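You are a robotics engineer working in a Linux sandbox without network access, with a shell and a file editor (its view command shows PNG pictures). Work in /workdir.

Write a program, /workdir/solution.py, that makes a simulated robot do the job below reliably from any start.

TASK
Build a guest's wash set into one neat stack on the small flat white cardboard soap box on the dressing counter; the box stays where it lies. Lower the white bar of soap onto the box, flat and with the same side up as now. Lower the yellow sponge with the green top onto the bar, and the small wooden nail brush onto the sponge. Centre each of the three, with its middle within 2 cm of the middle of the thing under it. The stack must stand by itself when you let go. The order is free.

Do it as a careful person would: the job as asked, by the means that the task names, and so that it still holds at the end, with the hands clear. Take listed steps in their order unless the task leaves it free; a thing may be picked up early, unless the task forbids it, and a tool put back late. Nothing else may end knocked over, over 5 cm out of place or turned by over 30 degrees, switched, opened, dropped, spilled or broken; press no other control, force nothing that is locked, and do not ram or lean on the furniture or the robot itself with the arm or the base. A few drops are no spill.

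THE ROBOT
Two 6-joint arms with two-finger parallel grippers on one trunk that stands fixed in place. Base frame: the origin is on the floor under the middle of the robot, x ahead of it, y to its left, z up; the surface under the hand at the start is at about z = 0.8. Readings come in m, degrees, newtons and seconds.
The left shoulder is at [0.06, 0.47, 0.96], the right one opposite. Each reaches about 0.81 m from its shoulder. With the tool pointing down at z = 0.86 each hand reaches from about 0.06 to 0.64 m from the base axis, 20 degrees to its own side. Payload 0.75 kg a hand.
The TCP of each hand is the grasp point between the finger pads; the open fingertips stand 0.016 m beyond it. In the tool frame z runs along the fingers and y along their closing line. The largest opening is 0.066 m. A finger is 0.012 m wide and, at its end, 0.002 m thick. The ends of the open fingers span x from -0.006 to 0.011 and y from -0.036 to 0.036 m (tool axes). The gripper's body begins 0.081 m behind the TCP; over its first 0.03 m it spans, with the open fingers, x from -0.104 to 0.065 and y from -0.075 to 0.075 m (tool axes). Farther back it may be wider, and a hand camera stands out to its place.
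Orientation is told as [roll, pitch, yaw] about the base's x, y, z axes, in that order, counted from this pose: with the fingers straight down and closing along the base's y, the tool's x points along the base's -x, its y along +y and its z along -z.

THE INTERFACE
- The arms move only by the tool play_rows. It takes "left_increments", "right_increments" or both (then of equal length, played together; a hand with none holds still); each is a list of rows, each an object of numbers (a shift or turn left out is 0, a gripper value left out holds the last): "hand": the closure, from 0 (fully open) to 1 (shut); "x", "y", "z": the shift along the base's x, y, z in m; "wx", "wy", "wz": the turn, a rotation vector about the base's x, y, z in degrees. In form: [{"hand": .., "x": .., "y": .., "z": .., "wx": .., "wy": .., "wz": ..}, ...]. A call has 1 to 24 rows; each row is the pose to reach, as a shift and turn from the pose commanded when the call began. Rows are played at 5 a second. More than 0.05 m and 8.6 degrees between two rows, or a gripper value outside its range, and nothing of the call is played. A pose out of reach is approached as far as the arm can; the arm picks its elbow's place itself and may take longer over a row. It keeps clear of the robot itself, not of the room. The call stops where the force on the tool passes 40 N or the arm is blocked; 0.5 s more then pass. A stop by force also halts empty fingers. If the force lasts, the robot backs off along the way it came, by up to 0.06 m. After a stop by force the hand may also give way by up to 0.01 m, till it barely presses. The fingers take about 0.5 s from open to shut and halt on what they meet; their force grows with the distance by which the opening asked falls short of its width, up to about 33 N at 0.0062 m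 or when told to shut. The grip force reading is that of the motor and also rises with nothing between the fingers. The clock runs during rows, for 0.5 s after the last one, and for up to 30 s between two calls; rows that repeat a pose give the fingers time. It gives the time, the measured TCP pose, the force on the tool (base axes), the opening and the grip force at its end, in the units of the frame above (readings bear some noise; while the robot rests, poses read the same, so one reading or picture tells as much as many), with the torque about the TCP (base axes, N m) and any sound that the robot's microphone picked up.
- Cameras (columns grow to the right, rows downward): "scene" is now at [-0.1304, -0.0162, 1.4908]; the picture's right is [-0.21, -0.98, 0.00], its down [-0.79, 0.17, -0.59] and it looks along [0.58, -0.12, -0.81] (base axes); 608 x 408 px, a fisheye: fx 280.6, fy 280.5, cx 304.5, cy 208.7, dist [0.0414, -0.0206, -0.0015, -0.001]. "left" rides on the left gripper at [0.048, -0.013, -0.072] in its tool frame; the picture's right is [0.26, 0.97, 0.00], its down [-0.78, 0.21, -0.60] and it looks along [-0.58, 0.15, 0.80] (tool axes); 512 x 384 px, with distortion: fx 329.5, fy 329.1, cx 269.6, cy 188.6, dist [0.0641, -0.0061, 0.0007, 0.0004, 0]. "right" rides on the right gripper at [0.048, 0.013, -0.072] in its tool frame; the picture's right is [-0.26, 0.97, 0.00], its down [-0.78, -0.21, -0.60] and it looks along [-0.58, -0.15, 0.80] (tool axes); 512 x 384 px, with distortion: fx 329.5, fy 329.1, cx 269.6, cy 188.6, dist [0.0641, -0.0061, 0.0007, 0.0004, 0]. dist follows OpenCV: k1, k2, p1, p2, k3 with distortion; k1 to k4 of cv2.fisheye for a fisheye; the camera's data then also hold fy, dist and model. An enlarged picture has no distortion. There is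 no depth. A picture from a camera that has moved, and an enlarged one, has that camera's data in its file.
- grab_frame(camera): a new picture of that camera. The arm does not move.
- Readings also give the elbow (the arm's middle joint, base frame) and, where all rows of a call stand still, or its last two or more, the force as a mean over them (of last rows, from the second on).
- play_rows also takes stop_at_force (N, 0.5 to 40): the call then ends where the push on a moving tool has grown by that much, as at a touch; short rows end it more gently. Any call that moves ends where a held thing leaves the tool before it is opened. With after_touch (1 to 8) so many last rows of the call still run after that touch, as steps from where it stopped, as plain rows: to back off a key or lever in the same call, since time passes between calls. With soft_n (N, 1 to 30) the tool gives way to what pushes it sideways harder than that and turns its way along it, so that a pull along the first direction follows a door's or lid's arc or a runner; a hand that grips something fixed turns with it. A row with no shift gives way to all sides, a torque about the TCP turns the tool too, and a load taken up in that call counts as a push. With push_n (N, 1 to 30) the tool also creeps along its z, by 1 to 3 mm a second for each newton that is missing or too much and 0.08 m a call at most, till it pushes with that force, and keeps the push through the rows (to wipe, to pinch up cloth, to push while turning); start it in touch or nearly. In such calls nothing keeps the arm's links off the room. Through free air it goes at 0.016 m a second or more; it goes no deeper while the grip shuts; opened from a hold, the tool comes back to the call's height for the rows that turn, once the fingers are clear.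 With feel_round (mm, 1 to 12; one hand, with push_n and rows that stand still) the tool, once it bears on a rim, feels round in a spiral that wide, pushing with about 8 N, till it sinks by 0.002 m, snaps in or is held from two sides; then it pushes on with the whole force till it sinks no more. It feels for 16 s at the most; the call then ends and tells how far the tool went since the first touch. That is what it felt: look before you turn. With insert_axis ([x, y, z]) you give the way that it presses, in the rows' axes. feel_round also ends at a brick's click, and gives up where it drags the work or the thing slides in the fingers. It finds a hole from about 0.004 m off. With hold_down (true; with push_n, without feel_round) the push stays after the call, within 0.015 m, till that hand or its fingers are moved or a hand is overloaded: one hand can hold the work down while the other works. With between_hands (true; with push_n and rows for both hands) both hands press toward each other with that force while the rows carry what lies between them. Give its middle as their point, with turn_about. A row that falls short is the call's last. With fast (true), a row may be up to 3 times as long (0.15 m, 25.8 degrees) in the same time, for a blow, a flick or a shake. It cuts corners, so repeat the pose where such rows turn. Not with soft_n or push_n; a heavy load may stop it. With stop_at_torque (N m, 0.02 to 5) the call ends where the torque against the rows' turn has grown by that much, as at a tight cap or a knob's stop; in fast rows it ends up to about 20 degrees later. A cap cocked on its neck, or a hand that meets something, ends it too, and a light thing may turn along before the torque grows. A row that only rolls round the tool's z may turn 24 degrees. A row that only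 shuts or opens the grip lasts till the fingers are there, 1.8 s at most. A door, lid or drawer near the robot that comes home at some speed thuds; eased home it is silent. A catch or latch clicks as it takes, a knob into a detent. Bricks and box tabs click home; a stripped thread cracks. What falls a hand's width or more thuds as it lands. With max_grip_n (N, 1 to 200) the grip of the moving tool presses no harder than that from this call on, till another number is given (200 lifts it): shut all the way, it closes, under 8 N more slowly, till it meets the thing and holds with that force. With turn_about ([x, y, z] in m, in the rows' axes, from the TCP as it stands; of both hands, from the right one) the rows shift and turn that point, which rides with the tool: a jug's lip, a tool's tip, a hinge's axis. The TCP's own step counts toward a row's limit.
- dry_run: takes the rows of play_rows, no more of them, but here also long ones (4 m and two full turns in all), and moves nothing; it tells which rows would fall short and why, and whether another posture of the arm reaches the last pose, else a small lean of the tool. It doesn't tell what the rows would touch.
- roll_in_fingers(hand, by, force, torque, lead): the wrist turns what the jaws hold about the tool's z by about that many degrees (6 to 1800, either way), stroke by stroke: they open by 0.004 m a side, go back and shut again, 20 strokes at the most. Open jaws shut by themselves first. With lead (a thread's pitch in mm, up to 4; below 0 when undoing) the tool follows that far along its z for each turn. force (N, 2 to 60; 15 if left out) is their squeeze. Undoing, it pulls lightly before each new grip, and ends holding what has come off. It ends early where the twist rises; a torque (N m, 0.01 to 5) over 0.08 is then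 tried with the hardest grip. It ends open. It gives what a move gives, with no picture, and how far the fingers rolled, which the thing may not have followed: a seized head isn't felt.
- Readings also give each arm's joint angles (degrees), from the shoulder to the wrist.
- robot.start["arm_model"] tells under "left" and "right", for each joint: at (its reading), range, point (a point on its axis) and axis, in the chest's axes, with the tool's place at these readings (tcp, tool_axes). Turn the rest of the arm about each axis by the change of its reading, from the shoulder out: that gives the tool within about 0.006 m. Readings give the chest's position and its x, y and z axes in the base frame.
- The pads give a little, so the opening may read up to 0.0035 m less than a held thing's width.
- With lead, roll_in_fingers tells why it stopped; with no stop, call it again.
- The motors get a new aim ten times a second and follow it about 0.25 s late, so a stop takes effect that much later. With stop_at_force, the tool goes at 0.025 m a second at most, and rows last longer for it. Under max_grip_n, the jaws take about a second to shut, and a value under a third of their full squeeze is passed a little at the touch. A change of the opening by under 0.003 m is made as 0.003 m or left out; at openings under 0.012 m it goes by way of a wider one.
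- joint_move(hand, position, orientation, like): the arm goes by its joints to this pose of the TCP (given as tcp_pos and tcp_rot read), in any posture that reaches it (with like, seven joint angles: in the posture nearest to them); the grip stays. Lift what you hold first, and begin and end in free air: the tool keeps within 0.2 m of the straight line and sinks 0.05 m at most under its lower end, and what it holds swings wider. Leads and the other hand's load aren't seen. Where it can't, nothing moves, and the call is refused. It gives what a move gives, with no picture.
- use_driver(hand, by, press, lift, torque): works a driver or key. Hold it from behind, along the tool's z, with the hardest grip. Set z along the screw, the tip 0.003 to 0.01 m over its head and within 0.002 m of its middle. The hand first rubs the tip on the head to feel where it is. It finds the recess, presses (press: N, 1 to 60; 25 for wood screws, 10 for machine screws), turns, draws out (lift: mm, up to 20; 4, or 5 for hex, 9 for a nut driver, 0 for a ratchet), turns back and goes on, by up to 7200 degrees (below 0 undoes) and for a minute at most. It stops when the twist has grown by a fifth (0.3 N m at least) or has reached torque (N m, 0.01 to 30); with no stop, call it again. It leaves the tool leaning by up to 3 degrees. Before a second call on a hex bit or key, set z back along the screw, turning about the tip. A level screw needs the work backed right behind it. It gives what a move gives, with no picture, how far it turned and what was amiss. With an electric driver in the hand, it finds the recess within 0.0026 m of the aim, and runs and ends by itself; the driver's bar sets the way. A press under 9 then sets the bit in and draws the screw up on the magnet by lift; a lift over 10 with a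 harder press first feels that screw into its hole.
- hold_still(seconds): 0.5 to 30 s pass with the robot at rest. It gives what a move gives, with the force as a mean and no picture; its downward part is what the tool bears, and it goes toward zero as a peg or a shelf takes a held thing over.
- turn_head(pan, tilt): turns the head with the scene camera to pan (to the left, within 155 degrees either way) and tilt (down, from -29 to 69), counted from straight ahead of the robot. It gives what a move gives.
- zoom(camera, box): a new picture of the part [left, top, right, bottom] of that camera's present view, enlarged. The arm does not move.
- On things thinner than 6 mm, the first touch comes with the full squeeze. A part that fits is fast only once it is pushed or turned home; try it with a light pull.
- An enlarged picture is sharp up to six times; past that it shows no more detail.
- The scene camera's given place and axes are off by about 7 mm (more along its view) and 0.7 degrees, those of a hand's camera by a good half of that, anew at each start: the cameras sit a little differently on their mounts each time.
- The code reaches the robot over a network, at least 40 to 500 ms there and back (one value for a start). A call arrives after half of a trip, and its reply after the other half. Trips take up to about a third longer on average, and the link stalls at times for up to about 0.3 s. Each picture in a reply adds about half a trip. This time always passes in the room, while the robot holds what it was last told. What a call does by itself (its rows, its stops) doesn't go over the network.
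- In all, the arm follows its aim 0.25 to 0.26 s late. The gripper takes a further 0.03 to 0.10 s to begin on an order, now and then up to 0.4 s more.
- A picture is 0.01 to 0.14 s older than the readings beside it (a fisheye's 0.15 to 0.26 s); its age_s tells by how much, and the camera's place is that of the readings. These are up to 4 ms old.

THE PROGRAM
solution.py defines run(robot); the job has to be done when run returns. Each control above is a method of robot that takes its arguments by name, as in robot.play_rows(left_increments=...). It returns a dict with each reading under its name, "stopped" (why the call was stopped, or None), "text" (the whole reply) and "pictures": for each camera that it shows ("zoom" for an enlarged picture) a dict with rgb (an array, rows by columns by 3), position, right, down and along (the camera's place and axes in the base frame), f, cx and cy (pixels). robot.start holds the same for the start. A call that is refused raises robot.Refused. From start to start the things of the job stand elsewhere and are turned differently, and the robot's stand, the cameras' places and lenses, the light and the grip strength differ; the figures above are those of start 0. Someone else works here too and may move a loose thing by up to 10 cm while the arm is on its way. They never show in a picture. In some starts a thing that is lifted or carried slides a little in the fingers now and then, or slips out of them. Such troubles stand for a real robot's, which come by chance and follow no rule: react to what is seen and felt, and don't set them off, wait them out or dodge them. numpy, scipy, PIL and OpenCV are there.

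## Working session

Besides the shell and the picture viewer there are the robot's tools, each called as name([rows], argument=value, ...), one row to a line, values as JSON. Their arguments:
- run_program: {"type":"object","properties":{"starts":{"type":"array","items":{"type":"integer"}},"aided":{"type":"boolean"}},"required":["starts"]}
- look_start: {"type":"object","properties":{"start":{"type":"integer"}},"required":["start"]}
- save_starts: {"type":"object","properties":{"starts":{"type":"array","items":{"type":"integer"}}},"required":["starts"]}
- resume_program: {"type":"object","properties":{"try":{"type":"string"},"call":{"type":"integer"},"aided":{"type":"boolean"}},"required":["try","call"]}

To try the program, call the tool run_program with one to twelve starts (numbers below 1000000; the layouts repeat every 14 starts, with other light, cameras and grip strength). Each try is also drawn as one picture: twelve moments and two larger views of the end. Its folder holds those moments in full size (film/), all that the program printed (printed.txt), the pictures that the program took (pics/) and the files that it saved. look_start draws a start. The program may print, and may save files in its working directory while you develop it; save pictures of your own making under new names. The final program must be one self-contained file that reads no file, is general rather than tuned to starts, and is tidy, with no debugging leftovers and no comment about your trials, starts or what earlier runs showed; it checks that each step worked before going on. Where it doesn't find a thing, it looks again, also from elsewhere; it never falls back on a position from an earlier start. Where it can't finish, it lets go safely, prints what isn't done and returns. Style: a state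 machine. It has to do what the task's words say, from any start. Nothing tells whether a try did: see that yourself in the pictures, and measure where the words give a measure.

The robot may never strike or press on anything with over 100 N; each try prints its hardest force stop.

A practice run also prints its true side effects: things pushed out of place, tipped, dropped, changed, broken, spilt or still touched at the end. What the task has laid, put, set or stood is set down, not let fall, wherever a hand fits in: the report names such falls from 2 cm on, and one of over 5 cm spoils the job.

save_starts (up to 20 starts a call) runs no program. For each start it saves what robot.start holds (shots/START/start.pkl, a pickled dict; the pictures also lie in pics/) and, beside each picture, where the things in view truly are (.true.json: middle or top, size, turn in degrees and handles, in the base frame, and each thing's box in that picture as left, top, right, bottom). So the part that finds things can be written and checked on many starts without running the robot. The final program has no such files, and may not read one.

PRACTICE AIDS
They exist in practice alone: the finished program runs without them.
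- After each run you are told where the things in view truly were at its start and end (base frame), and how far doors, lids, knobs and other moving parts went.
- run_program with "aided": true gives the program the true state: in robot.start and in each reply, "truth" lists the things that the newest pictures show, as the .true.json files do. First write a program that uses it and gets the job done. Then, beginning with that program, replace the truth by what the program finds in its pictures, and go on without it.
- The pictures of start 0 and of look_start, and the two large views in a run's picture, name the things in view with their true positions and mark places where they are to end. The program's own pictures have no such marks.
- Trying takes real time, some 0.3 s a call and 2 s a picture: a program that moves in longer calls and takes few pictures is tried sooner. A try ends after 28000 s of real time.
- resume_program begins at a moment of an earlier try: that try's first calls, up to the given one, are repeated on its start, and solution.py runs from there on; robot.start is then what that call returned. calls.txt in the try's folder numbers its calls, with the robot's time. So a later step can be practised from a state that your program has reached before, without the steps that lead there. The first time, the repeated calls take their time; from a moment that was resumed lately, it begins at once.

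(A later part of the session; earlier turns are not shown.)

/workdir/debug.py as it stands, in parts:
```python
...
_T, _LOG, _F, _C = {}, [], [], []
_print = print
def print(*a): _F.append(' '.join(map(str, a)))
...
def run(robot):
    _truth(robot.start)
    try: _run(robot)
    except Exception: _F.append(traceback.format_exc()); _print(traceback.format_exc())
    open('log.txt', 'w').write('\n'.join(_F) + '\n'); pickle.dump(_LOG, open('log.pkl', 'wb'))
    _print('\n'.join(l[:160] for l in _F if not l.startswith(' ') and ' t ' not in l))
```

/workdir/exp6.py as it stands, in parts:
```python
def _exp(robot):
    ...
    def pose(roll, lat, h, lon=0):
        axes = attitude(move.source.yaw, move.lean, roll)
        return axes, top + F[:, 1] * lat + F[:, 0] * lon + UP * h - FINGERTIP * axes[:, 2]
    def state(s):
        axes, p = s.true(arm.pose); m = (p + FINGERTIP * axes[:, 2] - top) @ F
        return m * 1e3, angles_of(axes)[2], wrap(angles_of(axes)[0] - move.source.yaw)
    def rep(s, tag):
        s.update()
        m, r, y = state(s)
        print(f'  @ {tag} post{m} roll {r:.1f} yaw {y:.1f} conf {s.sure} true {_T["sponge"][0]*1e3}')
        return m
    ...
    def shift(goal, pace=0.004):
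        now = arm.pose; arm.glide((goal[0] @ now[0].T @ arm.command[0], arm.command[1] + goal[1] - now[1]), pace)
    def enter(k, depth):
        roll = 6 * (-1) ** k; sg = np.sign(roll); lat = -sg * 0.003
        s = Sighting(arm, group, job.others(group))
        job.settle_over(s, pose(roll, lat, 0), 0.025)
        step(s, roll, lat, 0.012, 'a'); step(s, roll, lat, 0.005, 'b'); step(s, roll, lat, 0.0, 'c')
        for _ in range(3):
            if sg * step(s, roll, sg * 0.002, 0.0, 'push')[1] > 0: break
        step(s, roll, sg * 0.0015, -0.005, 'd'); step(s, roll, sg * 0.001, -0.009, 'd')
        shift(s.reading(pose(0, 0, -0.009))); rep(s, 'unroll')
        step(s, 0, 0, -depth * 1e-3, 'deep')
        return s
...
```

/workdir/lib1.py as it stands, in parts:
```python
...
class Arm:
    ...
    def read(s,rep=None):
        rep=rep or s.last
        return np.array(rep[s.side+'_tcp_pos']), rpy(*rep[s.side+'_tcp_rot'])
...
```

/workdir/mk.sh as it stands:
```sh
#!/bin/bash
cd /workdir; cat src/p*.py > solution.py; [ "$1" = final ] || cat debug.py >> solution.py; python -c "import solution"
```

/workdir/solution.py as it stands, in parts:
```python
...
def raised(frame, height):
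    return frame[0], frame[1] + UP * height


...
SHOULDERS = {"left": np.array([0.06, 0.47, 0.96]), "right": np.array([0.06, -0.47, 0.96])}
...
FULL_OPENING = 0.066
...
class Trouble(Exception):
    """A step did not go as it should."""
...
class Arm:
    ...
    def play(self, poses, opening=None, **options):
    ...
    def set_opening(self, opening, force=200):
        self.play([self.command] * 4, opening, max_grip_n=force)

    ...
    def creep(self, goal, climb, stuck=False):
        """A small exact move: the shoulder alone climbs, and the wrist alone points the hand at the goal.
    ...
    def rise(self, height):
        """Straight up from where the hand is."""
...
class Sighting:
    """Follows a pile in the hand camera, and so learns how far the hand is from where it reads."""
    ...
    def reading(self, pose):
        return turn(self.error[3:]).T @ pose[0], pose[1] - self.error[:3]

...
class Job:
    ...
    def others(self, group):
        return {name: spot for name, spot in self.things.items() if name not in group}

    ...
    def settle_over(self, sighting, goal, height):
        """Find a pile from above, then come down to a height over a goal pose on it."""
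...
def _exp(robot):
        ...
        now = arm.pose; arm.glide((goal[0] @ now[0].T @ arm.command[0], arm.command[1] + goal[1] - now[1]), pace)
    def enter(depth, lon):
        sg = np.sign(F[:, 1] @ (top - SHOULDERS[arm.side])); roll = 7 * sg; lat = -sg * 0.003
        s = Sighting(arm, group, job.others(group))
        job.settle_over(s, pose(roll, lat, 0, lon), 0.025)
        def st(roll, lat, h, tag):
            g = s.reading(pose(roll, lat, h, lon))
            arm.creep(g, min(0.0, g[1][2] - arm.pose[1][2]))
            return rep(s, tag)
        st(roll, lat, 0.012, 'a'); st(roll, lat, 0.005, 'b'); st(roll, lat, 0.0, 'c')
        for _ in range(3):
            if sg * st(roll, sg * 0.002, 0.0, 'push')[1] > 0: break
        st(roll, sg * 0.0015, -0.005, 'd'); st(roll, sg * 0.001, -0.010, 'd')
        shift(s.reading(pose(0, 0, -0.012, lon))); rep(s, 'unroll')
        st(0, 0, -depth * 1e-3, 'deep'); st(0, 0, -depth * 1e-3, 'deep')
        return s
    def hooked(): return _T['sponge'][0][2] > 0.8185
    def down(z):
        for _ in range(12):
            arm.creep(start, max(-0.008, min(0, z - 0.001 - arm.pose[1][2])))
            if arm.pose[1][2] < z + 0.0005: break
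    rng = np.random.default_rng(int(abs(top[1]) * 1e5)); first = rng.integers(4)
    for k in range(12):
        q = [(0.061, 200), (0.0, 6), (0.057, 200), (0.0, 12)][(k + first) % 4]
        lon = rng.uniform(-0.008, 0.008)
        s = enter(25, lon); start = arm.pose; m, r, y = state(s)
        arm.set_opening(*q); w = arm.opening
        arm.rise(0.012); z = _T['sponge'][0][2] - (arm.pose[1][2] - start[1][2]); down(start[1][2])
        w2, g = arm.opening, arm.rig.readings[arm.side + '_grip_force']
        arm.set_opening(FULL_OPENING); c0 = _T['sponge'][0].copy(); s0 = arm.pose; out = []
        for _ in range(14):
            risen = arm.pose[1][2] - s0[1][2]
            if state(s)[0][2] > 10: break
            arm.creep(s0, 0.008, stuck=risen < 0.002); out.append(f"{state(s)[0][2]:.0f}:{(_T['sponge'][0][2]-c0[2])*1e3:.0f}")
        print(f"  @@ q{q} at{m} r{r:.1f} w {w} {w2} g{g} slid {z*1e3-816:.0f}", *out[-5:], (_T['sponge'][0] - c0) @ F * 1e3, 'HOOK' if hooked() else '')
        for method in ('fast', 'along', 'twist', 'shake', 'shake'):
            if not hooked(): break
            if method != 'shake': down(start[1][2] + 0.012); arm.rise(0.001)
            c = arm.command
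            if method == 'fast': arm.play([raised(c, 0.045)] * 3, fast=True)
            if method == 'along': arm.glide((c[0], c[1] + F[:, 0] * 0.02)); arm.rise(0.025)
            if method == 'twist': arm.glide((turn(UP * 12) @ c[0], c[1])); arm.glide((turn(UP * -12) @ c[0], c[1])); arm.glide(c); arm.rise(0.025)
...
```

run_program(starts=[5,3,6,7], aided=true)

```text
start 5: the program ran to its end; ended at 37 s after 36 calls; force stops 0; side effects: nail brush is still touched; picture: runs/012_start5/film.png
truly, at the start (base frame, m): bar of soap middle [0.437, -0.055, 0.815], turned 0.0 degrees; soap box middle [0.497, 0.147, 0.817], turned 102.0 degrees; sponge middle [0.361, 0.099, 0.816]; nail brush middle [0.368, 0.029, 0.817], turned 0.0 degrees; silver bangle middle [0.585, -0.135, 0.806], turned -90.0 degrees; gold ring middle [0.62, -0.02, 0.807], turned -90.0 degrees; trinket dish middle [0.62, -0.02, 0.809], turned -90.0 degrees; wide counter drawer middle [0.491, -0.19, 0.685], slid to 0.0 (shut 0.0, open 0.41); comb middle [0.64, -0.265, 0.802], turned -52.0 degrees; dryer switch middle [0.652, 0.171, 0.847], slid to -0.0 (shut 0.0, open 0.014)
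truly, at the end (base frame, m): bar of soap middle [0.437, -0.055, 0.815], turned 0.0 degrees; soap box middle [0.497, 0.147, 0.817], turned 102.0 degrees; sponge middle [0.36, 0.081, 0.833]; nail brush middle [0.368, 0.026, 0.817], turned -1.0 degrees; top middle drawer middle [0.492, 0.28, 0.667], slid to 0.0 (shut 0.0, open 0.41); trinket dish middle [0.62, -0.02, 0.809], turned -90.0 degrees; dryer switch middle [0.652, 0.171, 0.847], slid to -0.0 (shut 0.0, open 0.014); silver bangle middle [0.585, -0.135, 0.806], turned -90.0 degrees; wide counter drawer middle [0.491, -0.19, 0.685], slid to 0.0 (shut 0.0, open 0.41); lid middle [0.625, -0.425, 0.848], turned -80.0 degrees; plum hair dryer middle [0.687, 0.227, 0.833], turned -90.0 degrees; body butter jar middle [0.625, -0.425, 0.825], turned -80.0 degrees; pink hair roller middle [0.62, -0.55, 0.834], turned -90.0 degrees; pink hair roller middle [0.605, -0.615, 0.834], turned -90.0 degrees; toothbrush head middle [0.714, -0.395, 0.992], turned -90.0 degrees; powder brush middle [0.65, 0.39, 0.873], turned -90.0 degrees
truly, parts that move: wide counter drawer slides from 0 (shut) to 410 (open) mm: 0 at the start, 0 to 0 on the way, 0 at the end; dryer switch slides from 0 (shut) to 14 (open) mm: -0 at the start, -0 to -0 on the way, -0 at the end; top middle drawer slides from 0 (shut) to 410 (open) mm: 0 at the start, 0 to 0 on the way, 0 at the end
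Traceback (most recent call last):
  File "solution.py", line 1107, in run
    try: _run(robot)
         ~~~~^^^^^^^
  File "solution.py", line 1161, in _exp
    s = enter(25, lon); start = arm.pose; m, r, y = state(s)
  File "solution.py", line 1150, in enter
    st(0, 0, -depth * 1e-3, 'deep'); st(0, 0, -depth * 1e-3, 'deep')
    ~~^^^^^^^^^^^^^^^^^^^^^^^^^^^^^
  File "solution.py", line 1144, in st
    return rep(s, tag)
  File "solution.py", line 1127, in rep
    s.update()
    ~~~~~~~~^^
  File "solution.py", line 1075, in update
    try: return _update(self, *a, **k)
                ~~~~~~~^^^^^^^^^^^^^^^
  File "solution.py", line 818, in update
    raise Trouble(f"the {list(self.pile)[-1]} is not where it was")
<run_path>.Trouble: the sponge is not where it was

Traceback (most recent call last):
  File "solution.py", line 1107, in run
    try: _run(robot)
         ~~~~^^^^^^^
  File "solution.py", line 1161, in _exp

start 3: the program ran to its end; ended at 353 s after 305 calls; force stops 0; side effects: sponge is still touched; picture: runs/012_start3/film.png
truly, at the start (base frame, m): bar of soap middle [0.497, -0.085, 0.815], turned 0.0 degrees; soap box middle [0.433, 0.138, 0.817], turned -76.0 degrees; sponge middle [0.404, 0.03, 0.816]; nail brush middle [0.363, -0.12, 0.817], turned 0.0 degrees; silver bangle middle [0.585, -0.185, 0.806], turned -90.0 degrees; trinket dish middle [0.62, -0.07, 0.809], turned -90.0 degrees; comb middle [0.64, -0.315, 0.802], turned -52.0 degrees; wide counter drawer middle [0.491, -0.24, 0.685], slid to 0.0 (shut 0.0, open 0.41); lid middle [0.625, -0.475, 0.848], turned -80.0 degrees; toothbrush head middle [0.714, -0.445, 0.992], turned -90.0 degrees; cleaner start key middle [0.757, -0.22, 0.902],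 slid to -0.0 (shut 0.0, open 0.002); toothbrush button middle [0.7, -0.445, 0.904], slid to -0.0 (shut 0.0, open 0.002); body butter jar middle [0.625, -0.475, 0.825], turned -80.0 degrees; dryer switch middle [0.652, 0.121, 0.847], slid to -0.0 (shut 0.0, open 0.014)
truly, at the end (base frame, m): bar of soap middle [0.497, -0.085, 0.815], turned 0.0 degrees; soap box middle [0.433, 0.138, 0.817], turned -76.0 degrees; sponge middle [0.413, 0.016, 0.816]; nail brush middle [0.363, -0.12, 0.817], turned 0.0 degrees; trinket dish middle [0.62, -0.07, 0.809], turned -90.0 degrees; dryer switch middle [0.652, 0.121, 0.847], slid to -0.0 (shut 0.0, open 0.014); silver bangle middle [0.585, -0.185, 0.806], turned -90.0 degrees; top middle drawer middle [0.492, 0.23, 0.667], slid to 0.0 (shut 0.0, open 0.41); wide counter drawer middle [0.491, -0.24, 0.685], slid to 0.0 (shut 0.0, open 0.41); plum hair dryer middle [0.687, 0.177, 0.833], turned -90.0 degrees; lid middle [0.625, -0.475, 0.848], turned -80.0 degrees; body butter jar middle [0.625, -0.475, 0.825], turned -80.0 degrees; comb middle [0.64, -0.315, 0.802], turned -52.0 degrees; powder brush middle [0.65, 0.34, 0.873], turned -90.0 degrees; toothbrush head middle [0.714, -0.445, 0.992], turned -90.0 degrees; pink hair roller middle [0.62, -0.6, 0.834], turned -90.0 degrees
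truly, parts that move: wide counter drawer slides from 0 (shut) to 410 (open) mm: 0 at the start, 0 to 0 on the way, 0 at the end; cleaner start key slides from 0 (shut) to 2 (open) mm: -0 at the start, -0 to -0 on the way, -0 at the end; toothbrush button slides from 0 (shut) to 2 (open) mm: -0 at the start, -0 to -0 on the way, -0 at the end; dryer switch slides from 0 (shut) to 14 (open) mm: -0 at the start, -0 to -0 on the way, -0 at the end; top middle drawer slides from 0 (shut) to 410 (open) mm: 0 at the start, 0 to 0 on the way, 0 at the end
Traceback (most recent call last):
  File "solution.py", line 1107, in run
    try: _run(robot)
         ~~~~^^^^^^^
  File "solution.py", line 1162, in _exp
    arm.set_opening(*q); w = arm.opening
    ~~~~~~~~~~~~~~~^^^^
  File "solution.py", line 682, in set_opening
    self.play([self.command] * 4, opening, max_grip_n=force)
    ~~~~~~~~~^^^^^^^^^^^^^^^^^^^^^^^^^^^^^^^^^^^^^^^^^^^^^^^
  File "solution.py", line 678, in play
    self.rig.call("play_rows", **{f"{self.side}_increments": rows}, **options)
    ~~~~~~~~~~~~~^^^^^^^^^^^^^^^^^^^^^^^^^^^^^^^^^^^^^^^^^^^^^^^^^^^^^^^^^^^^^
  File "solution.py", line 1055, in call
    try: return _call(self, control, **kw)
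                ~~~~~^^^^^^^^^^^^^^^^^^^^^
  File "solution.py", line 644, in call
    raise Trouble(f"a move was stopped: {reply['stopped']}")
<run_path>.Trouble: a move was stopped: stopped in row 1 (left hand): the held thing left the tool; the commanded pose is now the measured one

Traceback (most recent call last):
  File "solution.py", line 1107, in run
    try: _run(robot)
         ~~~~^^^^^^^
  File "solution.py", line 1162, in _exp

start 6: the program ran to its end; ended at 226 s after 219 calls; force stops 0; side effects: none; picture: runs/012_start6/film.png
truly, at the start (base frame, m): bar of soap middle [0.448, -0.116, 0.815], turned 0.0 degrees; soap box middle [0.478, 0.097, 0.817], turned 5.0 degrees; sponge middle [0.358, 0.15, 0.816]; nail brush middle [0.34, -0.056, 0.817], turned 0.0 degrees; dryer switch middle [0.652, 0.171, 0.847], slid to -0.0 (shut 0.0, open 0.014); silver bangle middle [0.585, -0.135, 0.806], turned -90.0 degrees; gold ring middle [0.62, -0.02, 0.807], turned -90.0 degrees; trinket dish middle [0.62, -0.02, 0.809], turned -90.0 degrees; top middle drawer middle [0.492, 0.28, 0.667], slid to 0.0 (shut 0.0, open 0.41); wide counter drawer middle [0.491, -0.19, 0.685], slid to 0.0 (shut 0.0, open 0.41); comb middle [0.64, -0.265, 0.802], turned -52.0 degrees; powder brush middle [0.65, 0.39, 0.873], turned -90.0 degrees; plum hair dryer middle [0.687, 0.227, 0.833], turned -90.0 degrees
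truly, at the end (base frame, m): bar of soap middle [0.448, -0.116, 0.815], turned 0.0 degrees; soap box middle [0.478, 0.097, 0.817], turned 5.0 degrees; sponge middle [0.342, 0.101, 0.816]; nail brush middle [0.34, -0.056, 0.817], turned 0.0 degrees; top middle drawer middle [0.492, 0.28, 0.667], slid to 0.0 (shut 0.0, open 0.41); dryer switch middle [0.652, 0.171, 0.847], slid to -0.0 (shut 0.0, open 0.014); gold ring middle [0.62, -0.02, 0.807], turned -90.0 degrees; trinket dish middle [0.62, -0.02, 0.809], turned -90.0 degrees; lid middle [0.625, -0.425, 0.848], turned -80.0 degrees; silver bangle middle [0.585, -0.135, 0.806], turned -90.0 degrees; powder brush middle [0.65, 0.39, 0.873], turned -90.0 degrees; body butter jar middle [0.625, -0.425, 0.825], turned -80.0 degrees; plum hair dryer middle [0.687, 0.227, 0.833], turned -90.0 degrees; pink hair roller middle [0.62, -0.55, 0.834], turned -90.0 degrees; pink hair roller middle [0.605, -0.615, 0.834], turned -90.0 degrees; toothbrush head middle [0.714, -0.395, 0.992], turned -90.0 degrees
truly, parts that move: dryer switch slides from 0 (shut) to 14 (open) mm: -0 at the start, -0 to -0 on the way, -0 at the end; top middle drawer slides from 0 (shut) to 410 (open) mm: 0 at the start, 0 to 0 on the way, 0 at the end; wide counter drawer slides from 0 (shut) to 410 (open) mm: 0 at the start, 0 to 0 on the way, 0 at the end; second middle drawer slides from 0 (shut) to 410 (open) mm: 0 at the start, 0 to 0 on the way, 0 at the end
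Traceback (most recent call last):
  File "solution.py", line 1107, in run
    try: _run(robot)
         ~~~~^^^^^^^
  File "solution.py", line 1161, in _exp
    s = enter(25, lon); start = arm.pose; m, r, y = state(s)
  File "solution.py", line 1140, in enter
    job.settle_over(s, pose(roll, lat, 0, lon), 0.025)
    ~~~~~~~~~~~~~~~^^^^^^^^^^^^^^^^^^^^^^^^^^^^^^^^^^^
  File "solution.py", line 934, in settle_over
    sighting.update()
    ~~~~~~~~~~~~~~~^^
  File "solution.py", line 1075, in update
    try: return _update(self, *a, **k)
                ~~~~~~~^^^^^^^^^^^^^^^
  File "solution.py", line 818, in update
    raise Trouble(f"the {list(self.pile)[-1]} is not where it was")
<run_path>.Trouble: the sponge is not where it was

Traceback (most recent call last):
  File "solution.py", line 1107, in run
    try: _run(robot)
         ~~~~^^^^^^^
  File "solution.py", line 1161, in _exp

start 7: the program ran to its end; ended at 196 s after 178 calls; force stops 1, the hardest at 40 N; side effects: soap box is still touched; sponge is still touched; picture: runs/012_start7/film.png
truly, at the start (base frame, m): bar of soap middle [0.498, 0.005, 0.815], turned 0.0 degrees; soap box middle [0.416, 0.115, 0.817], turned 166.0 degrees; sponge middle [0.429, 0.208, 0.816]; nail brush middle [0.321, 0.028, 0.817], turned 0.0 degrees; silver bangle middle [0.585, -0.135, 0.806], turned -90.0 degrees; gold ring middle [0.62, -0.02, 0.807], turned -90.0 degrees; trinket dish middle [0.62, -0.02, 0.809], turned -90.0 degrees; wide counter drawer middle [0.491, -0.19, 0.685], slid to 0.0 (shut 0.0, open 0.41); comb middle [0.64, -0.265, 0.802], turned -52.0 degrees; dryer switch middle [0.652, 0.171, 0.847], slid to -0.0 (shut 0.0, open 0.014)
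truly, at the end (base frame, m): bar of soap middle [0.498, 0.005, 0.815], turned 0.0 degrees; soap box middle [0.42, 0.11, 0.817], turned 166.0 degrees; sponge middle [0.432, 0.174, 0.817]; nail brush middle [0.321, 0.028, 0.817], turned 0.0 degrees; top middle drawer middle [0.492, 0.28, 0.667], slid to 0.0 (shut 0.0, open 0.41); gold ring middle [0.62, -0.02, 0.807], turned -90.0 degrees; trinket dish middle [0.62, -0.02, 0.809], turned -90.0 degrees; plum hair dryer middle [0.687, 0.227, 0.833], turned -90.0 degrees; powder brush middle [0.65, 0.39, 0.873], turned -90.0 degrees; silver bangle middle [0.585, -0.135, 0.806], turned -90.0 degrees; lid middle [0.625, -0.425, 0.848], turned -80.0 degrees; body butter jar middle [0.625, -0.425, 0.825], turned -80.0 degrees; pink hair roller middle [0.62, -0.55, 0.834], turned -90.0 degrees; wide counter drawer middle [0.491, -0.19, 0.685], slid to 0.0 (shut 0.0, open 0.41); pink hair roller middle [0.605, -0.615, 0.834], turned -90.0 degrees; second middle drawer middle [0.49, 0.28, 0.453], slid to 0.0 (shut 0.0, open 0.41)
truly, parts that move: wide counter drawer slides from 0 (shut) to 410 (open) mm: 0 at the start, 0 to 0 on the way, 0 at the end; dryer switch slides from 0 (shut) to 14 (open) mm: -0 at the start, -0 to -0 on the way, -0 at the end; top middle drawer slides from 0 (shut) to 410 (open) mm: 0 at the start, 0 to 0 on the way, 0 at the end; second middle drawer slides from 0 (shut) to 410 (open) mm: 0 at the start, 0 to 0 on the way, 0 at the end
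Traceback (most recent call last):
  File "solution.py", line 1107, in run
    try: _run(robot)
         ~~~~^^^^^^^
  File "solution.py", line 1161, in _exp
    s = enter(25, lon); start = arm.pose; m, r, y = state(s)
  File "solution.py", line 1150, in enter
    st(0, 0, -depth * 1e-3, 'deep'); st(0, 0, -depth * 1e-3, 'deep')
    ~~^^^^^^^^^^^^^^^^^^^^^^^^^^^^^
  File "solution.py", line 1143, in st
    arm.creep(g, min(0.0, g[1][2] - arm.pose[1][2]))
    ~~~~~~~~~^^^^^^^^^^^^^^^^^^^^^^^^^^^^^^^^^^^^^^^
  File "solution.py", line 705, in creep
    self.glide((axes, wrist + WRIST_LENGTH * axes[:, 2]), 0.006)
    ~~~~~~~~~~^^^^^^^^^^^^^^^^^^^^^^^^^^^^^^^^^^^^^^^^^^^^^^^^^^
  File "solution.py", line 686, in glide
    self.play(straight(self.command, goal, pace) + [goal])
    ~~~~~~~~~^^^^^^^^^^^^^^^^^^^^^^^^^^^^^^^^^^^^^^^^^^^^^
  File "solution.py", line 678, in play
    self.rig.call("play_rows", **{f"{self.side}_increments": rows}, **options)
    ~~~~~~~~~~~~~^^^^^^^^^^^^^^^^^^^^^^^^^^^^^^^^^^^^^^^^^^^^^^^^^^^^^^^^^^^^^
  File "solution.py", line 1055, in call
    try: return _call(self, control, **kw)
                ~~~~~^^^^^^^^^^^^^^^^^^^^^
  File "solution.py", line 644, in call
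    raise Trouble(f"a move was stopped: {reply['stopped']}")
<run_path>.Trouble: a move was stopped: stopped in row 3 (left hand): the force on the tool passed its limit at 40 N (the readings are from after the stop); the commanded pose is now the measured one

Traceback (most recent call last):
  File "solution.py", line 1107, in run
    try: _run(robot)
         ~~~~^^^^^^^
  File "solution.py", line 1161, in _exp
```

```bash
cd /workdir && for s in 5 3 6 7; do grep -E "@@|Trouble:" runs/012_start$s/log.txt | cut -c1-170; done
```

```text
 @@ left 20 0.3316352571490428
<run_path>.Trouble: the sponge is not where it was
 @@ left 10 180.81171109099847
  @@ q(0.0, 6) at[ -2.3   0.5 -24.7] r0.1 w 0.0539 0.0539 g3.2 slid 1 -17:0 -8:0 -1:0 6:0 13:0 [0. 2. 0.] 
  @@ q(0.057, 200) at[  4.1   0.3 -25.4] r-0.5 w 0.0577 0.0574 g2.1 slid 0 -16:0 -9:1 -2:3 6:10 13:13 [-1.  3. 13.] HOOK
  @@    fast [-4.   1.1  0. ] FREE
  @@ q(0.0, 12) at[  6.1   0.4 -24. ] r-0.1 w 0.038 0.0319 g10.4 slid -2 -22:0 -13:2 -4:0 2:2 10:7 [1. 3. 7.] HOOK
  @@    fast [-1.  0.  0.] FREE
  @@ q(0.061, 200) at[  5.5   0.3 -25.7] r1.0 w 0.06 0.06 g1.6 slid 0 -23:0 -14:0 -6:0 1:2 11:7 [1.1 6.  7. ] HOOK
  @@    fast [-1.  0.  0.] FREE
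  @@ q(0.0, 6) at[  7.4   0.  -24. ] r-0.4 w 0.0522 0.0522 g4.5 slid 0 -18:1 -11:0 -6:0 1:1 12:0 [-0. -1.  0.] 
<run_path>.Trouble: a move was stopped: stopped in row 1 (left hand): the held thing left the tool; the commanded pose is now the measured one
 @@ left 20 181.60359573612624
  @@ q(0.057, 200) at[ -0.8  -0.6 -25.7] r-0.0 w 0.0578 0.0578 g2.5 slid 0 -18:0 -10:0 -5:1 3:3 11:0 [0.2 7.  0. ] 
  @@ q(0.0, 12) at[ -0.1  -0.6 -25.9] r-0.2 w 0.0392 0.0332 g10.2 slid -2 -14:0 -5:0 1:0 7:0 17:0 [0. 0. 0.] 
  @@ q(0.061, 200) at[  1.8  -1.  -24.2] r-0.1 w 0.0613 0.0613 g1.2 slid 0 -12:0 -5:0 3:0 9:0 20:0 [-0.1 -2.   0. ] 
  @@ q(0.0, 6) at[ -2.5  -0.6 -26.3] r0.9 w 0.0535 0.0535 g4.0 slid 0 -12:0 -6:0 -0:2 8:6 17:11 [ 0.2  8.  11. ] HOOK
  @@    fast [-0. -1.  0.] FREE
<run_path>.Trouble: the sponge is not where it was
 @@ left 10 180.4883321615209
  @@ q(0.0, 12) at[  3.7   0.4 -24.1] r-0.4 w 0.0365 0.0319 g10.1 slid -1 -19:1 -12:0 -4:0 1:0 10:0 [0. 0. 0.] 
  @@ q(0.061, 200) at[ -2.4   0.1 -24.6] r-0.6 w 0.0612 0.0612 g1.2 slid -0 -18:0 -11:0 -3:0 6:0 14:0 [0. 0. 0.] 
  @@ q(0.0, 6) at[ -5.4   0.4 -25.4] r0.1 w 0.0545 0.0518 g4.6 slid -0 -12:0 -5:0 3:3 10:6 17:10 [ 1.1  7.  10. ] HOOK
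  @@    fast [-1.9 15.   0. ] FREE
<run_path>.Trouble: a move was stopped: stopped in row 3 (left hand): the force on the tool passed its limit at 40 N (the readings are from after the stop); the commanded
```

```bash
cd /workdir && grep -E " @ " runs/012_start5/log.txt | cut -c1-120; echo; grep -E " @ " runs/012_start6/log.txt | cut -c1-120 | head -45
```

```text
  @ a post[-4.3  3.2 12. ] roll -6.1 yaw 0.4 conf [1.0] true [361.  99. 816.]
  @ b post[-4.2  2.6  5.5] roll -6.1 yaw 0.4 conf [1.0] true [361.  99. 816.]
  @ c post[-5.9  4.2 -3.2] roll -5.5 yaw 0.5 conf [1.0] true [361.  99. 816.]
  @ push post[-5.6  2.7 -6.1] roll -6.9 yaw -0.1 conf [0.82] true [361.  97. 819.]
  @ push post[-3.5 -1.3 -6.3] roll -9.5 yaw -1.1 conf [0.6] true [360.  94. 819.]
  @ d post[-4.8 -1.5 -4.7] roll -9.8 yaw -1.5 conf [0.51] true [360.  92. 819.]
  @ d post[-3.8 -1.1 -6.9] roll -10.4 yaw -2.4 conf [0.59] true [360.  91. 818.]
  @ unroll post[ -3.9   1.5 -13.8] roll -1.1 yaw -1.9 conf [0.7] true [360.  91. 819.]

  @ a post[-1.3 -3.9 13.5] roll 5.6 yaw -0.1 conf [1.0] true [358. 150. 816.]
  @ b post[-1.3 -3.1  4. ] roll 5.3 yaw -0.4 conf [1.0] true [358. 150. 816.]
  @ c post[-1.9 -3.5 -0.3] roll 4.8 yaw -1.0 conf [1.0] true [358. 150. 816.]
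  @ push post[-1.1 -0.8 -0.8] roll 5.9 yaw -0.1 conf [1.0] true [358. 150. 816.]
  @ push post[-2.1 -0.2 -0.4] roll 6.4 yaw 2.2 conf [1.0] true [358. 147. 816.]
  @ push post[-1.  -0.2 -1.2] roll 6.4 yaw 1.2 conf [1.0] true [358. 145. 816.]
  @ d post[-1.1  0.1 -3.7] roll 6.0 yaw 1.7 conf [1.0] true [358. 143. 816.]
  @ d post[-0.8 -0.8 -9.1] roll 5.5 yaw 1.1 conf [1.0] true [358. 142. 816.]
  @ unroll post[ -2.4  -1.9 -13.5] roll 0.1 yaw -0.3 conf [1.0] true [359. 143. 816.]
  @ deep post[ -0.9  -0.8 -23.7] roll 0.0 yaw 0.0 conf [0.98] true [358. 143. 816.]
  @ deep post[ -0.8  -0.6 -25.7] roll -0.0 yaw 0.2 conf [1.0] true [358. 142. 816.]
  @ a post[-0.3 -5.  10.7] roll 7.7 yaw 0.6 conf [1.0] true [357. 135. 816.]
  @ b post[-1.5 -2.   5.4] roll 8.5 yaw 0.4 conf [1.0] true [357. 135. 816.]
  @ c post[ 0.  -2.7 -0.1] roll 8.1 yaw 0.4 conf [1.0] true [357. 135. 816.]
  @ push post[-0.9 -0.8  0.9] roll 9.3 yaw 1.4 conf [1.0] true [356. 131. 816.]
  @ push post[-1.3 -0.3  0.7] roll 10.1 yaw 2.7 conf [1.0] true [355. 128. 816.]
  @ push post[-0.8 -0.4 -0.4] roll 10.4 yaw 2.0 conf [1.0] true [355. 126. 816.]
  @ d post[-1.3 -0.2 -2.2] roll 10.9 yaw 3.0 conf [1.0] true [354. 122. 816.]
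  @ d post[-2.5  0.2 -9.2] roll 10.4 yaw 2.4 conf [0.7] true [352. 118. 816.]
  @ unroll post[ -3.9  -1.5 -12.4] roll 0.3 yaw 1.1 conf [1.0] true [352. 120. 816.]
  @ deep post[ -2.1  -0.6 -22.9] roll 0.0 yaw 0.5 conf [1.0] true [351. 118. 816.]
  @ deep post[ -0.1  -0.6 -25.9] roll -0.2 yaw -0.6 conf [1.0] true [351. 117. 816.]
  @ a post[ 2.5 -2.1 12.1] roll 6.1 yaw -0.7 conf [1.0] true [351. 117. 816.]
  @ b post[ 3.2 -2.5  3.7] roll 5.6 yaw -0.3 conf [1.0] true [351. 117. 816.]
  @ c post[ 3.1 -3.9  1.3] roll 5.0 yaw -0.6 conf [1.0] true [351. 117. 816.]
  @ push post[ 0.7 -0.4  0.9] roll 6.3 yaw 0.7 conf [1.0] true [351. 116. 816.]
  @ push post[0.9 0.1 0.5] roll 6.6 yaw 0.5 conf [0.98] true [349. 113. 816.]
  @ d post[ 0.8  0.8 -3.8] roll 6.5 yaw 0.3 conf [0.98] true [349. 113. 816.]
  @ d post[  2.9   0.4 -11.2] roll 5.8 yaw -1.1 conf [0.93] true [349. 112. 817.]
  @ unroll post[  3.5  -1.6 -14.7] roll 0.3 yaw 0.2 conf [1.0] true [349. 112. 816.]
  @ deep post[  2.6  -0.8 -24.6] roll -0.2 yaw 0.2 conf [1.0] true [349. 112. 816.]
  @ deep post[  1.8  -1.  -24.2] roll -0.1 yaw 0.9 conf [0.98] true [349. 111. 816.]
  @ a post[-0.7  0.1  9.6] roll 6.8 yaw 0.2 conf [1.0] true [349. 112. 816.]
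  @ b post[-0.4 -2.9  4.7] roll 5.4 yaw -0.6 conf [0.99] true [349. 112. 816.]
  @ c post[-1.6 -5.   0.8] roll 4.7 yaw -0.5 conf [1.0] true [349. 112. 816.]
  @ push post[-4.2 -0.3  0.5] roll 6.5 yaw 1.3 conf [1.0] true [349. 110. 816.]
  @ push post[-3.1 -0.1  0. ] roll 6.6 yaw 0.6 conf [1.0] true [348. 109. 816.]
  @ push post[-2.6 -0.1 -0.4] roll 7.1 yaw -0.0 conf [1.0] true [346. 107. 816.]
  @ d post[-2.7 -0.  -4. ] roll 7.4 yaw 2.0 conf [1.0] true [345. 104. 816.]
  @ d post[-4.  -0.  -9.3] roll 6.9 yaw 2.8 conf [0.9] true [344. 103. 816.]
  @ unroll post[ -4.5  -1.  -12.5] roll 0.4 yaw 0.9 conf [0.98] true [344. 103. 816.]
  @ deep post[ -3.6  -0.6 -23.9] roll 0.7 yaw 0.7 conf [1.0] true [344. 102. 816.]
  @ deep post[ -2.5  -0.6 -26.3] roll 0.9 yaw 0.0 conf [0.98] true [343. 101. 816.]
```

```bash
cd /workdir && python - <<'E'
s=open('exp6.py').read()
s=s[:s.index("    def enter(k, depth):")]+'''    def enter(depth, lon):
      for attempt in range(4):
        sg = np.sign(F[:, 1] @ (top - SHOULDERS[arm.side])); roll = 8 * sg; lat = -sg * 0.003
        s = Sighting(arm, group, job.others(group))
        job.settle_over(s, pose(roll, lat, 0, lon), 0.028)
        def st(lat, h, tag, roll=roll):
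            g = s.reading(pose(roll, lat, h, lon))
            arm.creep(g, min(0.0, g[1][2] - arm.pose[1][2]))
            m = rep(s, tag)
            if s.sure[0] < 0.85: raise Trouble('caught')
            return m
        try:
            st(lat, 0.014, 'a'); m = st(lat, 0.007, 'b')
            for _ in range(3):
                m = st(lat, 0.001, 'c')
                if m[2] < 2: break
            for _ in range(3):
                if sg * st(sg * 0.001, 0.002, 'push')[1] > -1.2: break
            st(sg * 0.001, -0.005, 'd'); st(sg * 0.0005, -0.010, 'd')
            shift(s.reading(pose(0, 0, -0.012, lon))); rep(s, 'unroll')
            st(0, -depth * 1e-3, 'deep', 0); st(0, -depth * 1e-3, 'deep', 0)
            return s
        except Trouble as t:
            print('  @@ entry failed', t); quick(1, 0.045)
    def quick(kind, height):
        arm.rise(0.001); c = arm.command
        if kind == 0: arm.play([raised(c, height)] * 3, fast=True)
        else:
            g = arm.glide; arm.glide = lambda goal, pace: arm.play([goal] * 3, fast=True)
            arm.creep(arm.pose, height); del arm.glide
    def hooked(): return _T['sponge'][0][2] > 0.8185
    def down(goal, z):
        for _ in range(12):
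            arm.creep(goal, max(-0.008, min(0, z - 0.001 - arm.pose[1][2])))
            if arm.pose[1][2] < z + 0.0005: break
    rng = np.random.default_rng(int(abs(top[1]) * 1e5)); home = None
    for k in range(12):
        q = [(0.060, 200), (0.0, 4)][k // 2 % 2]; kind = k % 2; depth = rng.choice([18, 24])
        lon = rng.uniform(-0.005, 0.005)
        s = enter(depth, lon); start = arm.pose; m, r, y = state(s)
        arm.set_opening(*q); w = arm.opening
        if home is None: home = _T['sponge'][0].copy()
        arm.rise(0.012); z = _T['sponge'][0][2] - (arm.pose[1][2] - start[1][2]); down((start[0], start[1] + (home - _T['sponge'][0]) * [1, 1, 0]), start[1][2])
        arm.set_opening(FULL_OPENING); c0 = _T['sponge'][0].copy(); s0 = arm.pose
        quick(kind, 0.045)
        print(f"  @@ q{q} kind {kind} at{m} r{r:.1f} w {w} hand {(arm.pose[1] - s0[1]) @ F * 1e3} sponge", (_T['sponge'][0] - c0) @ F * 1e3, 'HOOK' if hooked() else '')
        for method in range(3):
            if not hooked(): break
            down(s0, s0[1][2] + 0.008); quick(kind, 0.045)
            print('  @@    again', (_T['sponge'][0] - c0) @ F * 1e3, 'still' if hooked() else 'FREE')
        if hooked(): return
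_run = _exp
'''
open('exp8.py','w').write(s)
s=open('debug.py').read()
s=s.replace("_print(traceback.format_exc())","_print(traceback.format_exc()[-200:])").replace("if not l.startswith(' ') and ' t ' not in l","if not l.startswith((' ', 'Traceback')) and ' t ' not in l")
open('debug.py','w').write(s)
E
./mk.sh; cat exp8.py >> solution.py; python -c "import solution"
```

```text
(no output)
```

run_program(starts=[5,3,6,7], aided=true)

```text
start 5: the program ran to its end; ended at 586 s after 581 calls; force stops 0; side effects: none; picture: runs/013_start5/film.png
truly, at the start (base frame, m): bar of soap middle [0.437, -0.055, 0.815], turned 0.0 degrees; soap box middle [0.497, 0.147, 0.817], turned 102.0 degrees; sponge middle [0.361, 0.099, 0.816]; nail brush middle [0.368, 0.029, 0.817], turned 0.0 degrees; silver bangle middle [0.585, -0.135, 0.806], turned -90.0 degrees; gold ring middle [0.62, -0.02, 0.807], turned -90.0 degrees; trinket dish middle [0.62, -0.02, 0.809], turned -90.0 degrees; wide counter drawer middle [0.491, -0.19, 0.685], slid to 0.0 (shut 0.0, open 0.41); comb middle [0.64, -0.265, 0.802], turned -52.0 degrees; dryer switch middle [0.652, 0.171, 0.847], slid to -0.0 (shut 0.0, open 0.014)
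truly, at the end (base frame, m): bar of soap middle [0.437, -0.055, 0.815], turned 0.0 degrees; soap box middle [0.497, 0.147, 0.817], turned 102.0 degrees; sponge middle [0.359, 0.1, 0.816]; nail brush middle [0.368, 0.029, 0.817], turned 0.0 degrees; trinket dish middle [0.62, -0.02, 0.809], turned -90.0 degrees; dryer switch middle [0.652, 0.171, 0.847], slid to -0.0 (shut 0.0, open 0.014); top middle drawer middle [0.492, 0.28, 0.667], slid to 0.0 (shut 0.0, open 0.41); silver bangle middle [0.585, -0.135, 0.806], turned -90.0 degrees; wide counter drawer middle [0.491, -0.19, 0.685], slid to 0.0 (shut 0.0, open 0.41); lid middle [0.625, -0.425, 0.848], turned -80.0 degrees; plum hair dryer middle [0.687, 0.227, 0.833], turned -90.0 degrees; body butter jar middle [0.625, -0.425, 0.825], turned -80.0 degrees; pink hair roller middle [0.62, -0.55, 0.834], turned -90.0 degrees; powder brush middle [0.65, 0.39, 0.873], turned -90.0 degrees; pink hair roller middle [0.605, -0.615, 0.834], turned -90.0 degrees; toothbrush head middle [0.714, -0.395, 0.992], turned -90.0 degrees
truly, parts that move: wide counter drawer slides from 0 (shut) to 410 (open) mm: 0 at the start, 0 to 0 on the way, 0 at the end; dryer switch slides from 0 (shut) to 14 (open) mm: -0 at the start, -0 to -0 on the way, -0 at the end; top middle drawer slides from 0 (shut) to 410 (open) mm: 0 at the start, 0 to 0 on the way, 0 at the end

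start 3: the program ran to its end; ended at 389 s after 354 calls; force stops 0; side effects: sponge is still touched; picture: runs/013_start3/film.png
truly, at the start (base frame, m): bar of soap middle [0.497, -0.085, 0.815], turned 0.0 degrees; soap box middle [0.433, 0.138, 0.817], turned -76.0 degrees; sponge middle [0.404, 0.03, 0.816]; nail brush middle [0.363, -0.12, 0.817], turned 0.0 degrees; silver bangle middle [0.585, -0.185, 0.806], turned -90.0 degrees; trinket dish middle [0.62, -0.07, 0.809], turned -90.0 degrees; comb middle [0.64, -0.315, 0.802], turned -52.0 degrees; wide counter drawer middle [0.491, -0.24, 0.685], slid to 0.0 (shut 0.0, open 0.41); lid middle [0.625, -0.475, 0.848], turned -80.0 degrees; toothbrush head middle [0.714, -0.445, 0.992], turned -90.0 degrees; cleaner start key middle [0.757, -0.22, 0.902], slid to -0.0 (shut 0.0, open 0.002); toothbrush button middle [0.7, -0.445, 0.904], slid to -0.0 (shut 0.0, open 0.002); body butter jar middle [0.625, -0.475, 0.825], turned -80.0 degrees; dryer switch middle [0.652, 0.121, 0.847], slid to -0.0 (shut 0.0, open 0.014)
truly, at the end (base frame, m): bar of soap middle [0.497, -0.085, 0.815], turned 0.0 degrees; soap box middle [0.433, 0.139, 0.817], turned -76.0 degrees; sponge middle [0.385, 0.057, 0.866]; nail brush middle [0.363, -0.12, 0.817], turned 0.0 degrees; dryer switch middle [0.652, 0.121, 0.847], slid to -0.0 (shut 0.0, open 0.014); trinket dish middle [0.62, -0.07, 0.809], turned -90.0 degrees; top middle drawer middle [0.492, 0.23, 0.667], slid to 0.0 (shut 0.0, open 0.41); silver bangle middle [0.585, -0.185, 0.806], turned -90.0 degrees; plum hair dryer middle [0.687, 0.177, 0.833], turned -90.0 degrees; wide counter drawer middle [0.491, -0.24, 0.685], slid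 to 0.0 (shut 0.0, open 0.41); lid middle [0.625, -0.475, 0.848], turned -80.0 degrees; powder brush middle [0.65, 0.34, 0.873], turned -90.0 degrees; body butter jar middle [0.625, -0.475, 0.825], turned -80.0 degrees; toothbrush head middle [0.714, -0.445, 0.992], turned -90.0 degrees; pink hair roller middle [0.62, -0.6, 0.834], turned -90.0 degrees; comb middle [0.64, -0.315, 0.802], turned -52.0 degrees
truly, parts that move: wide counter drawer slides from 0 (shut) to 410 (open) mm: 0 at the start, 0 to 0 on the way, 0 at the end; cleaner start key slides from 0 (shut) to 2 (open) mm: -0 at the start, -0 to -0 on the way, -0 at the end; toothbrush button slides from 0 (shut) to 2 (open) mm: -0 at the start, -0 to -0 on the way, -0 at the end; dryer switch slides from 0 (shut) to 14 (open) mm: -0 at the start, -0 to -0 on the way, -0 at the end; top middle drawer slides from 0 (shut) to 410 (open) mm: 0 at the start, 0 to 0 on the way, 0 at the end; second middle drawer slides from 0 (shut) to 410 (open) mm: 0 at the start, 0 to 0 on the way, 0 at the end
                ~~~~~~~^^^^^^^^^^^^^^^
  File "solution.py", line 818, in update
    raise Trouble(f"the {list(self.pile)[-1]} is not where it was")
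<run_path>.Trouble: the sponge is not where it was

start 6: the program ran to its end; ended at 141 s after 128 calls; force stops 0; side effects: sponge is still touched; picture: runs/013_start6/film.png
truly, at the start (base frame, m): bar of soap middle [0.448, -0.116, 0.815], turned 0.0 degrees; soap box middle [0.478, 0.097, 0.817], turned 5.0 degrees; sponge middle [0.358, 0.15, 0.816]; nail brush middle [0.34, -0.056, 0.817], turned 0.0 degrees; dryer switch middle [0.652, 0.171, 0.847], slid to -0.0 (shut 0.0, open 0.014); silver bangle middle [0.585, -0.135, 0.806], turned -90.0 degrees; gold ring middle [0.62, -0.02, 0.807], turned -90.0 degrees; trinket dish middle [0.62, -0.02, 0.809], turned -90.0 degrees; top middle drawer middle [0.492, 0.28, 0.667], slid to 0.0 (shut 0.0, open 0.41); wide counter drawer middle [0.491, -0.19, 0.685], slid to 0.0 (shut 0.0, open 0.41); comb middle [0.64, -0.265, 0.802], turned -52.0 degrees; powder brush middle [0.65, 0.39, 0.873], turned -90.0 degrees; plum hair dryer middle [0.687, 0.227, 0.833], turned -90.0 degrees
truly, at the end (base frame, m): bar of soap middle [0.448, -0.116, 0.815], turned 0.0 degrees; soap box middle [0.478, 0.097, 0.817], turned 5.0 degrees; sponge middle [0.363, 0.147, 0.875]; nail brush middle [0.34, -0.056, 0.817], turned 0.0 degrees; top middle drawer middle [0.492, 0.28, 0.667], slid to 0.0 (shut 0.0, open 0.41); dryer switch middle [0.652, 0.171, 0.847], slid to -0.0 (shut 0.0, open 0.014); gold ring middle [0.62, -0.02, 0.807], turned -90.0 degrees; trinket dish middle [0.62, -0.02, 0.809], turned -90.0 degrees; silver bangle middle [0.585, -0.135, 0.806], turned -90.0 degrees; lid middle [0.625, -0.425, 0.848], turned -80.0 degrees; powder brush middle [0.65, 0.39, 0.873], turned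 -90.0 degrees; plum hair dryer middle [0.687, 0.227, 0.833], turned -90.0 degrees; body butter jar middle [0.625, -0.425, 0.825], turned -80.0 degrees; pink hair roller middle [0.62, -0.55, 0.834], turned -90.0 degrees; wide counter drawer middle [0.491, -0.19, 0.685], slid to 0.0 (shut 0.0, open 0.41); pink hair roller middle [0.605, -0.615, 0.834], turned -90.0 degrees
truly, parts that move: dryer switch slides from 0 (shut) to 14 (open) mm: -0 at the start, -0 to -0 on the way, -0 at the end; top middle drawer slides from 0 (shut) to 410 (open) mm: 0 at the start, 0 to 0 on the way, 0 at the end; wide counter drawer slides from 0 (shut) to 410 (open) mm: 0 at the start, 0 to 0 on the way, 0 at the end; toothbrush button slides from 0 (shut) to 2 (open) mm: -0 at the start, -0 to -0 on the way, -0 at the end

start 7: the program ran to its end; ended at 525 s after 504 calls; force stops 0; side effects: none; picture: runs/013_start7/film.png
truly, at the start (base frame, m): bar of soap middle [0.498, 0.005, 0.815], turned 0.0 degrees; soap box middle [0.416, 0.115, 0.817], turned 166.0 degrees; sponge middle [0.429, 0.208, 0.816]; nail brush middle [0.321, 0.028, 0.817], turned 0.0 degrees; silver bangle middle [0.585, -0.135, 0.806], turned -90.0 degrees; gold ring middle [0.62, -0.02, 0.807], turned -90.0 degrees; trinket dish middle [0.62, -0.02, 0.809], turned -90.0 degrees; wide counter drawer middle [0.491, -0.19, 0.685], slid to 0.0 (shut 0.0, open 0.41); comb middle [0.64, -0.265, 0.802], turned -52.0 degrees; dryer switch middle [0.652, 0.171, 0.847], slid to -0.0 (shut 0.0, open 0.014)
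truly, at the end (base frame, m): bar of soap middle [0.498, 0.005, 0.815], turned 0.0 degrees; soap box middle [0.416, 0.115, 0.817], turned 166.0 degrees; sponge middle [0.429, 0.206, 0.816]; nail brush middle [0.321, 0.028, 0.817], turned 0.0 degrees; top middle drawer middle [0.492, 0.28, 0.667], slid to 0.0 (shut 0.0, open 0.41); powder brush middle [0.65, 0.39, 0.873], turned -90.0 degrees; gold ring middle [0.62, -0.02, 0.807], turned -90.0 degrees; trinket dish middle [0.62, -0.02, 0.809], turned -90.0 degrees; plum hair dryer middle [0.687, 0.227, 0.833], turned -90.0 degrees; lid middle [0.625, -0.425, 0.848], turned -80.0 degrees; silver bangle middle [0.585, -0.135, 0.806], turned -90.0 degrees; body butter jar middle [0.625, -0.425, 0.825], turned -80.0 degrees; pink hair roller middle [0.62, -0.55, 0.834], turned -90.0 degrees; pink hair roller middle [0.605, -0.615, 0.834], turned -90.0 degrees; toothbrush head middle [0.714, -0.395, 0.992], turned -90.0 degrees; second middle drawer middle [0.49, 0.28, 0.453], slid to 0.0 (shut 0.0, open 0.41)
truly, parts that move: wide counter drawer slides from 0 (shut) to 410 (open) mm: 0 at the start, 0 to 0 on the way, 0 at the end; dryer switch slides from 0 (shut) to 14 (open) mm: -0 at the start, -0 to -0 on the way, -0 at the end; top middle drawer slides from 0 (shut) to 410 (open) mm: 0 at the start, 0 to 0 on the way, 0 at the end; second middle drawer slides from 0 (shut) to 410 (open) mm: 0 at the start, 0 to 0 on the way, 0 at the end
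```

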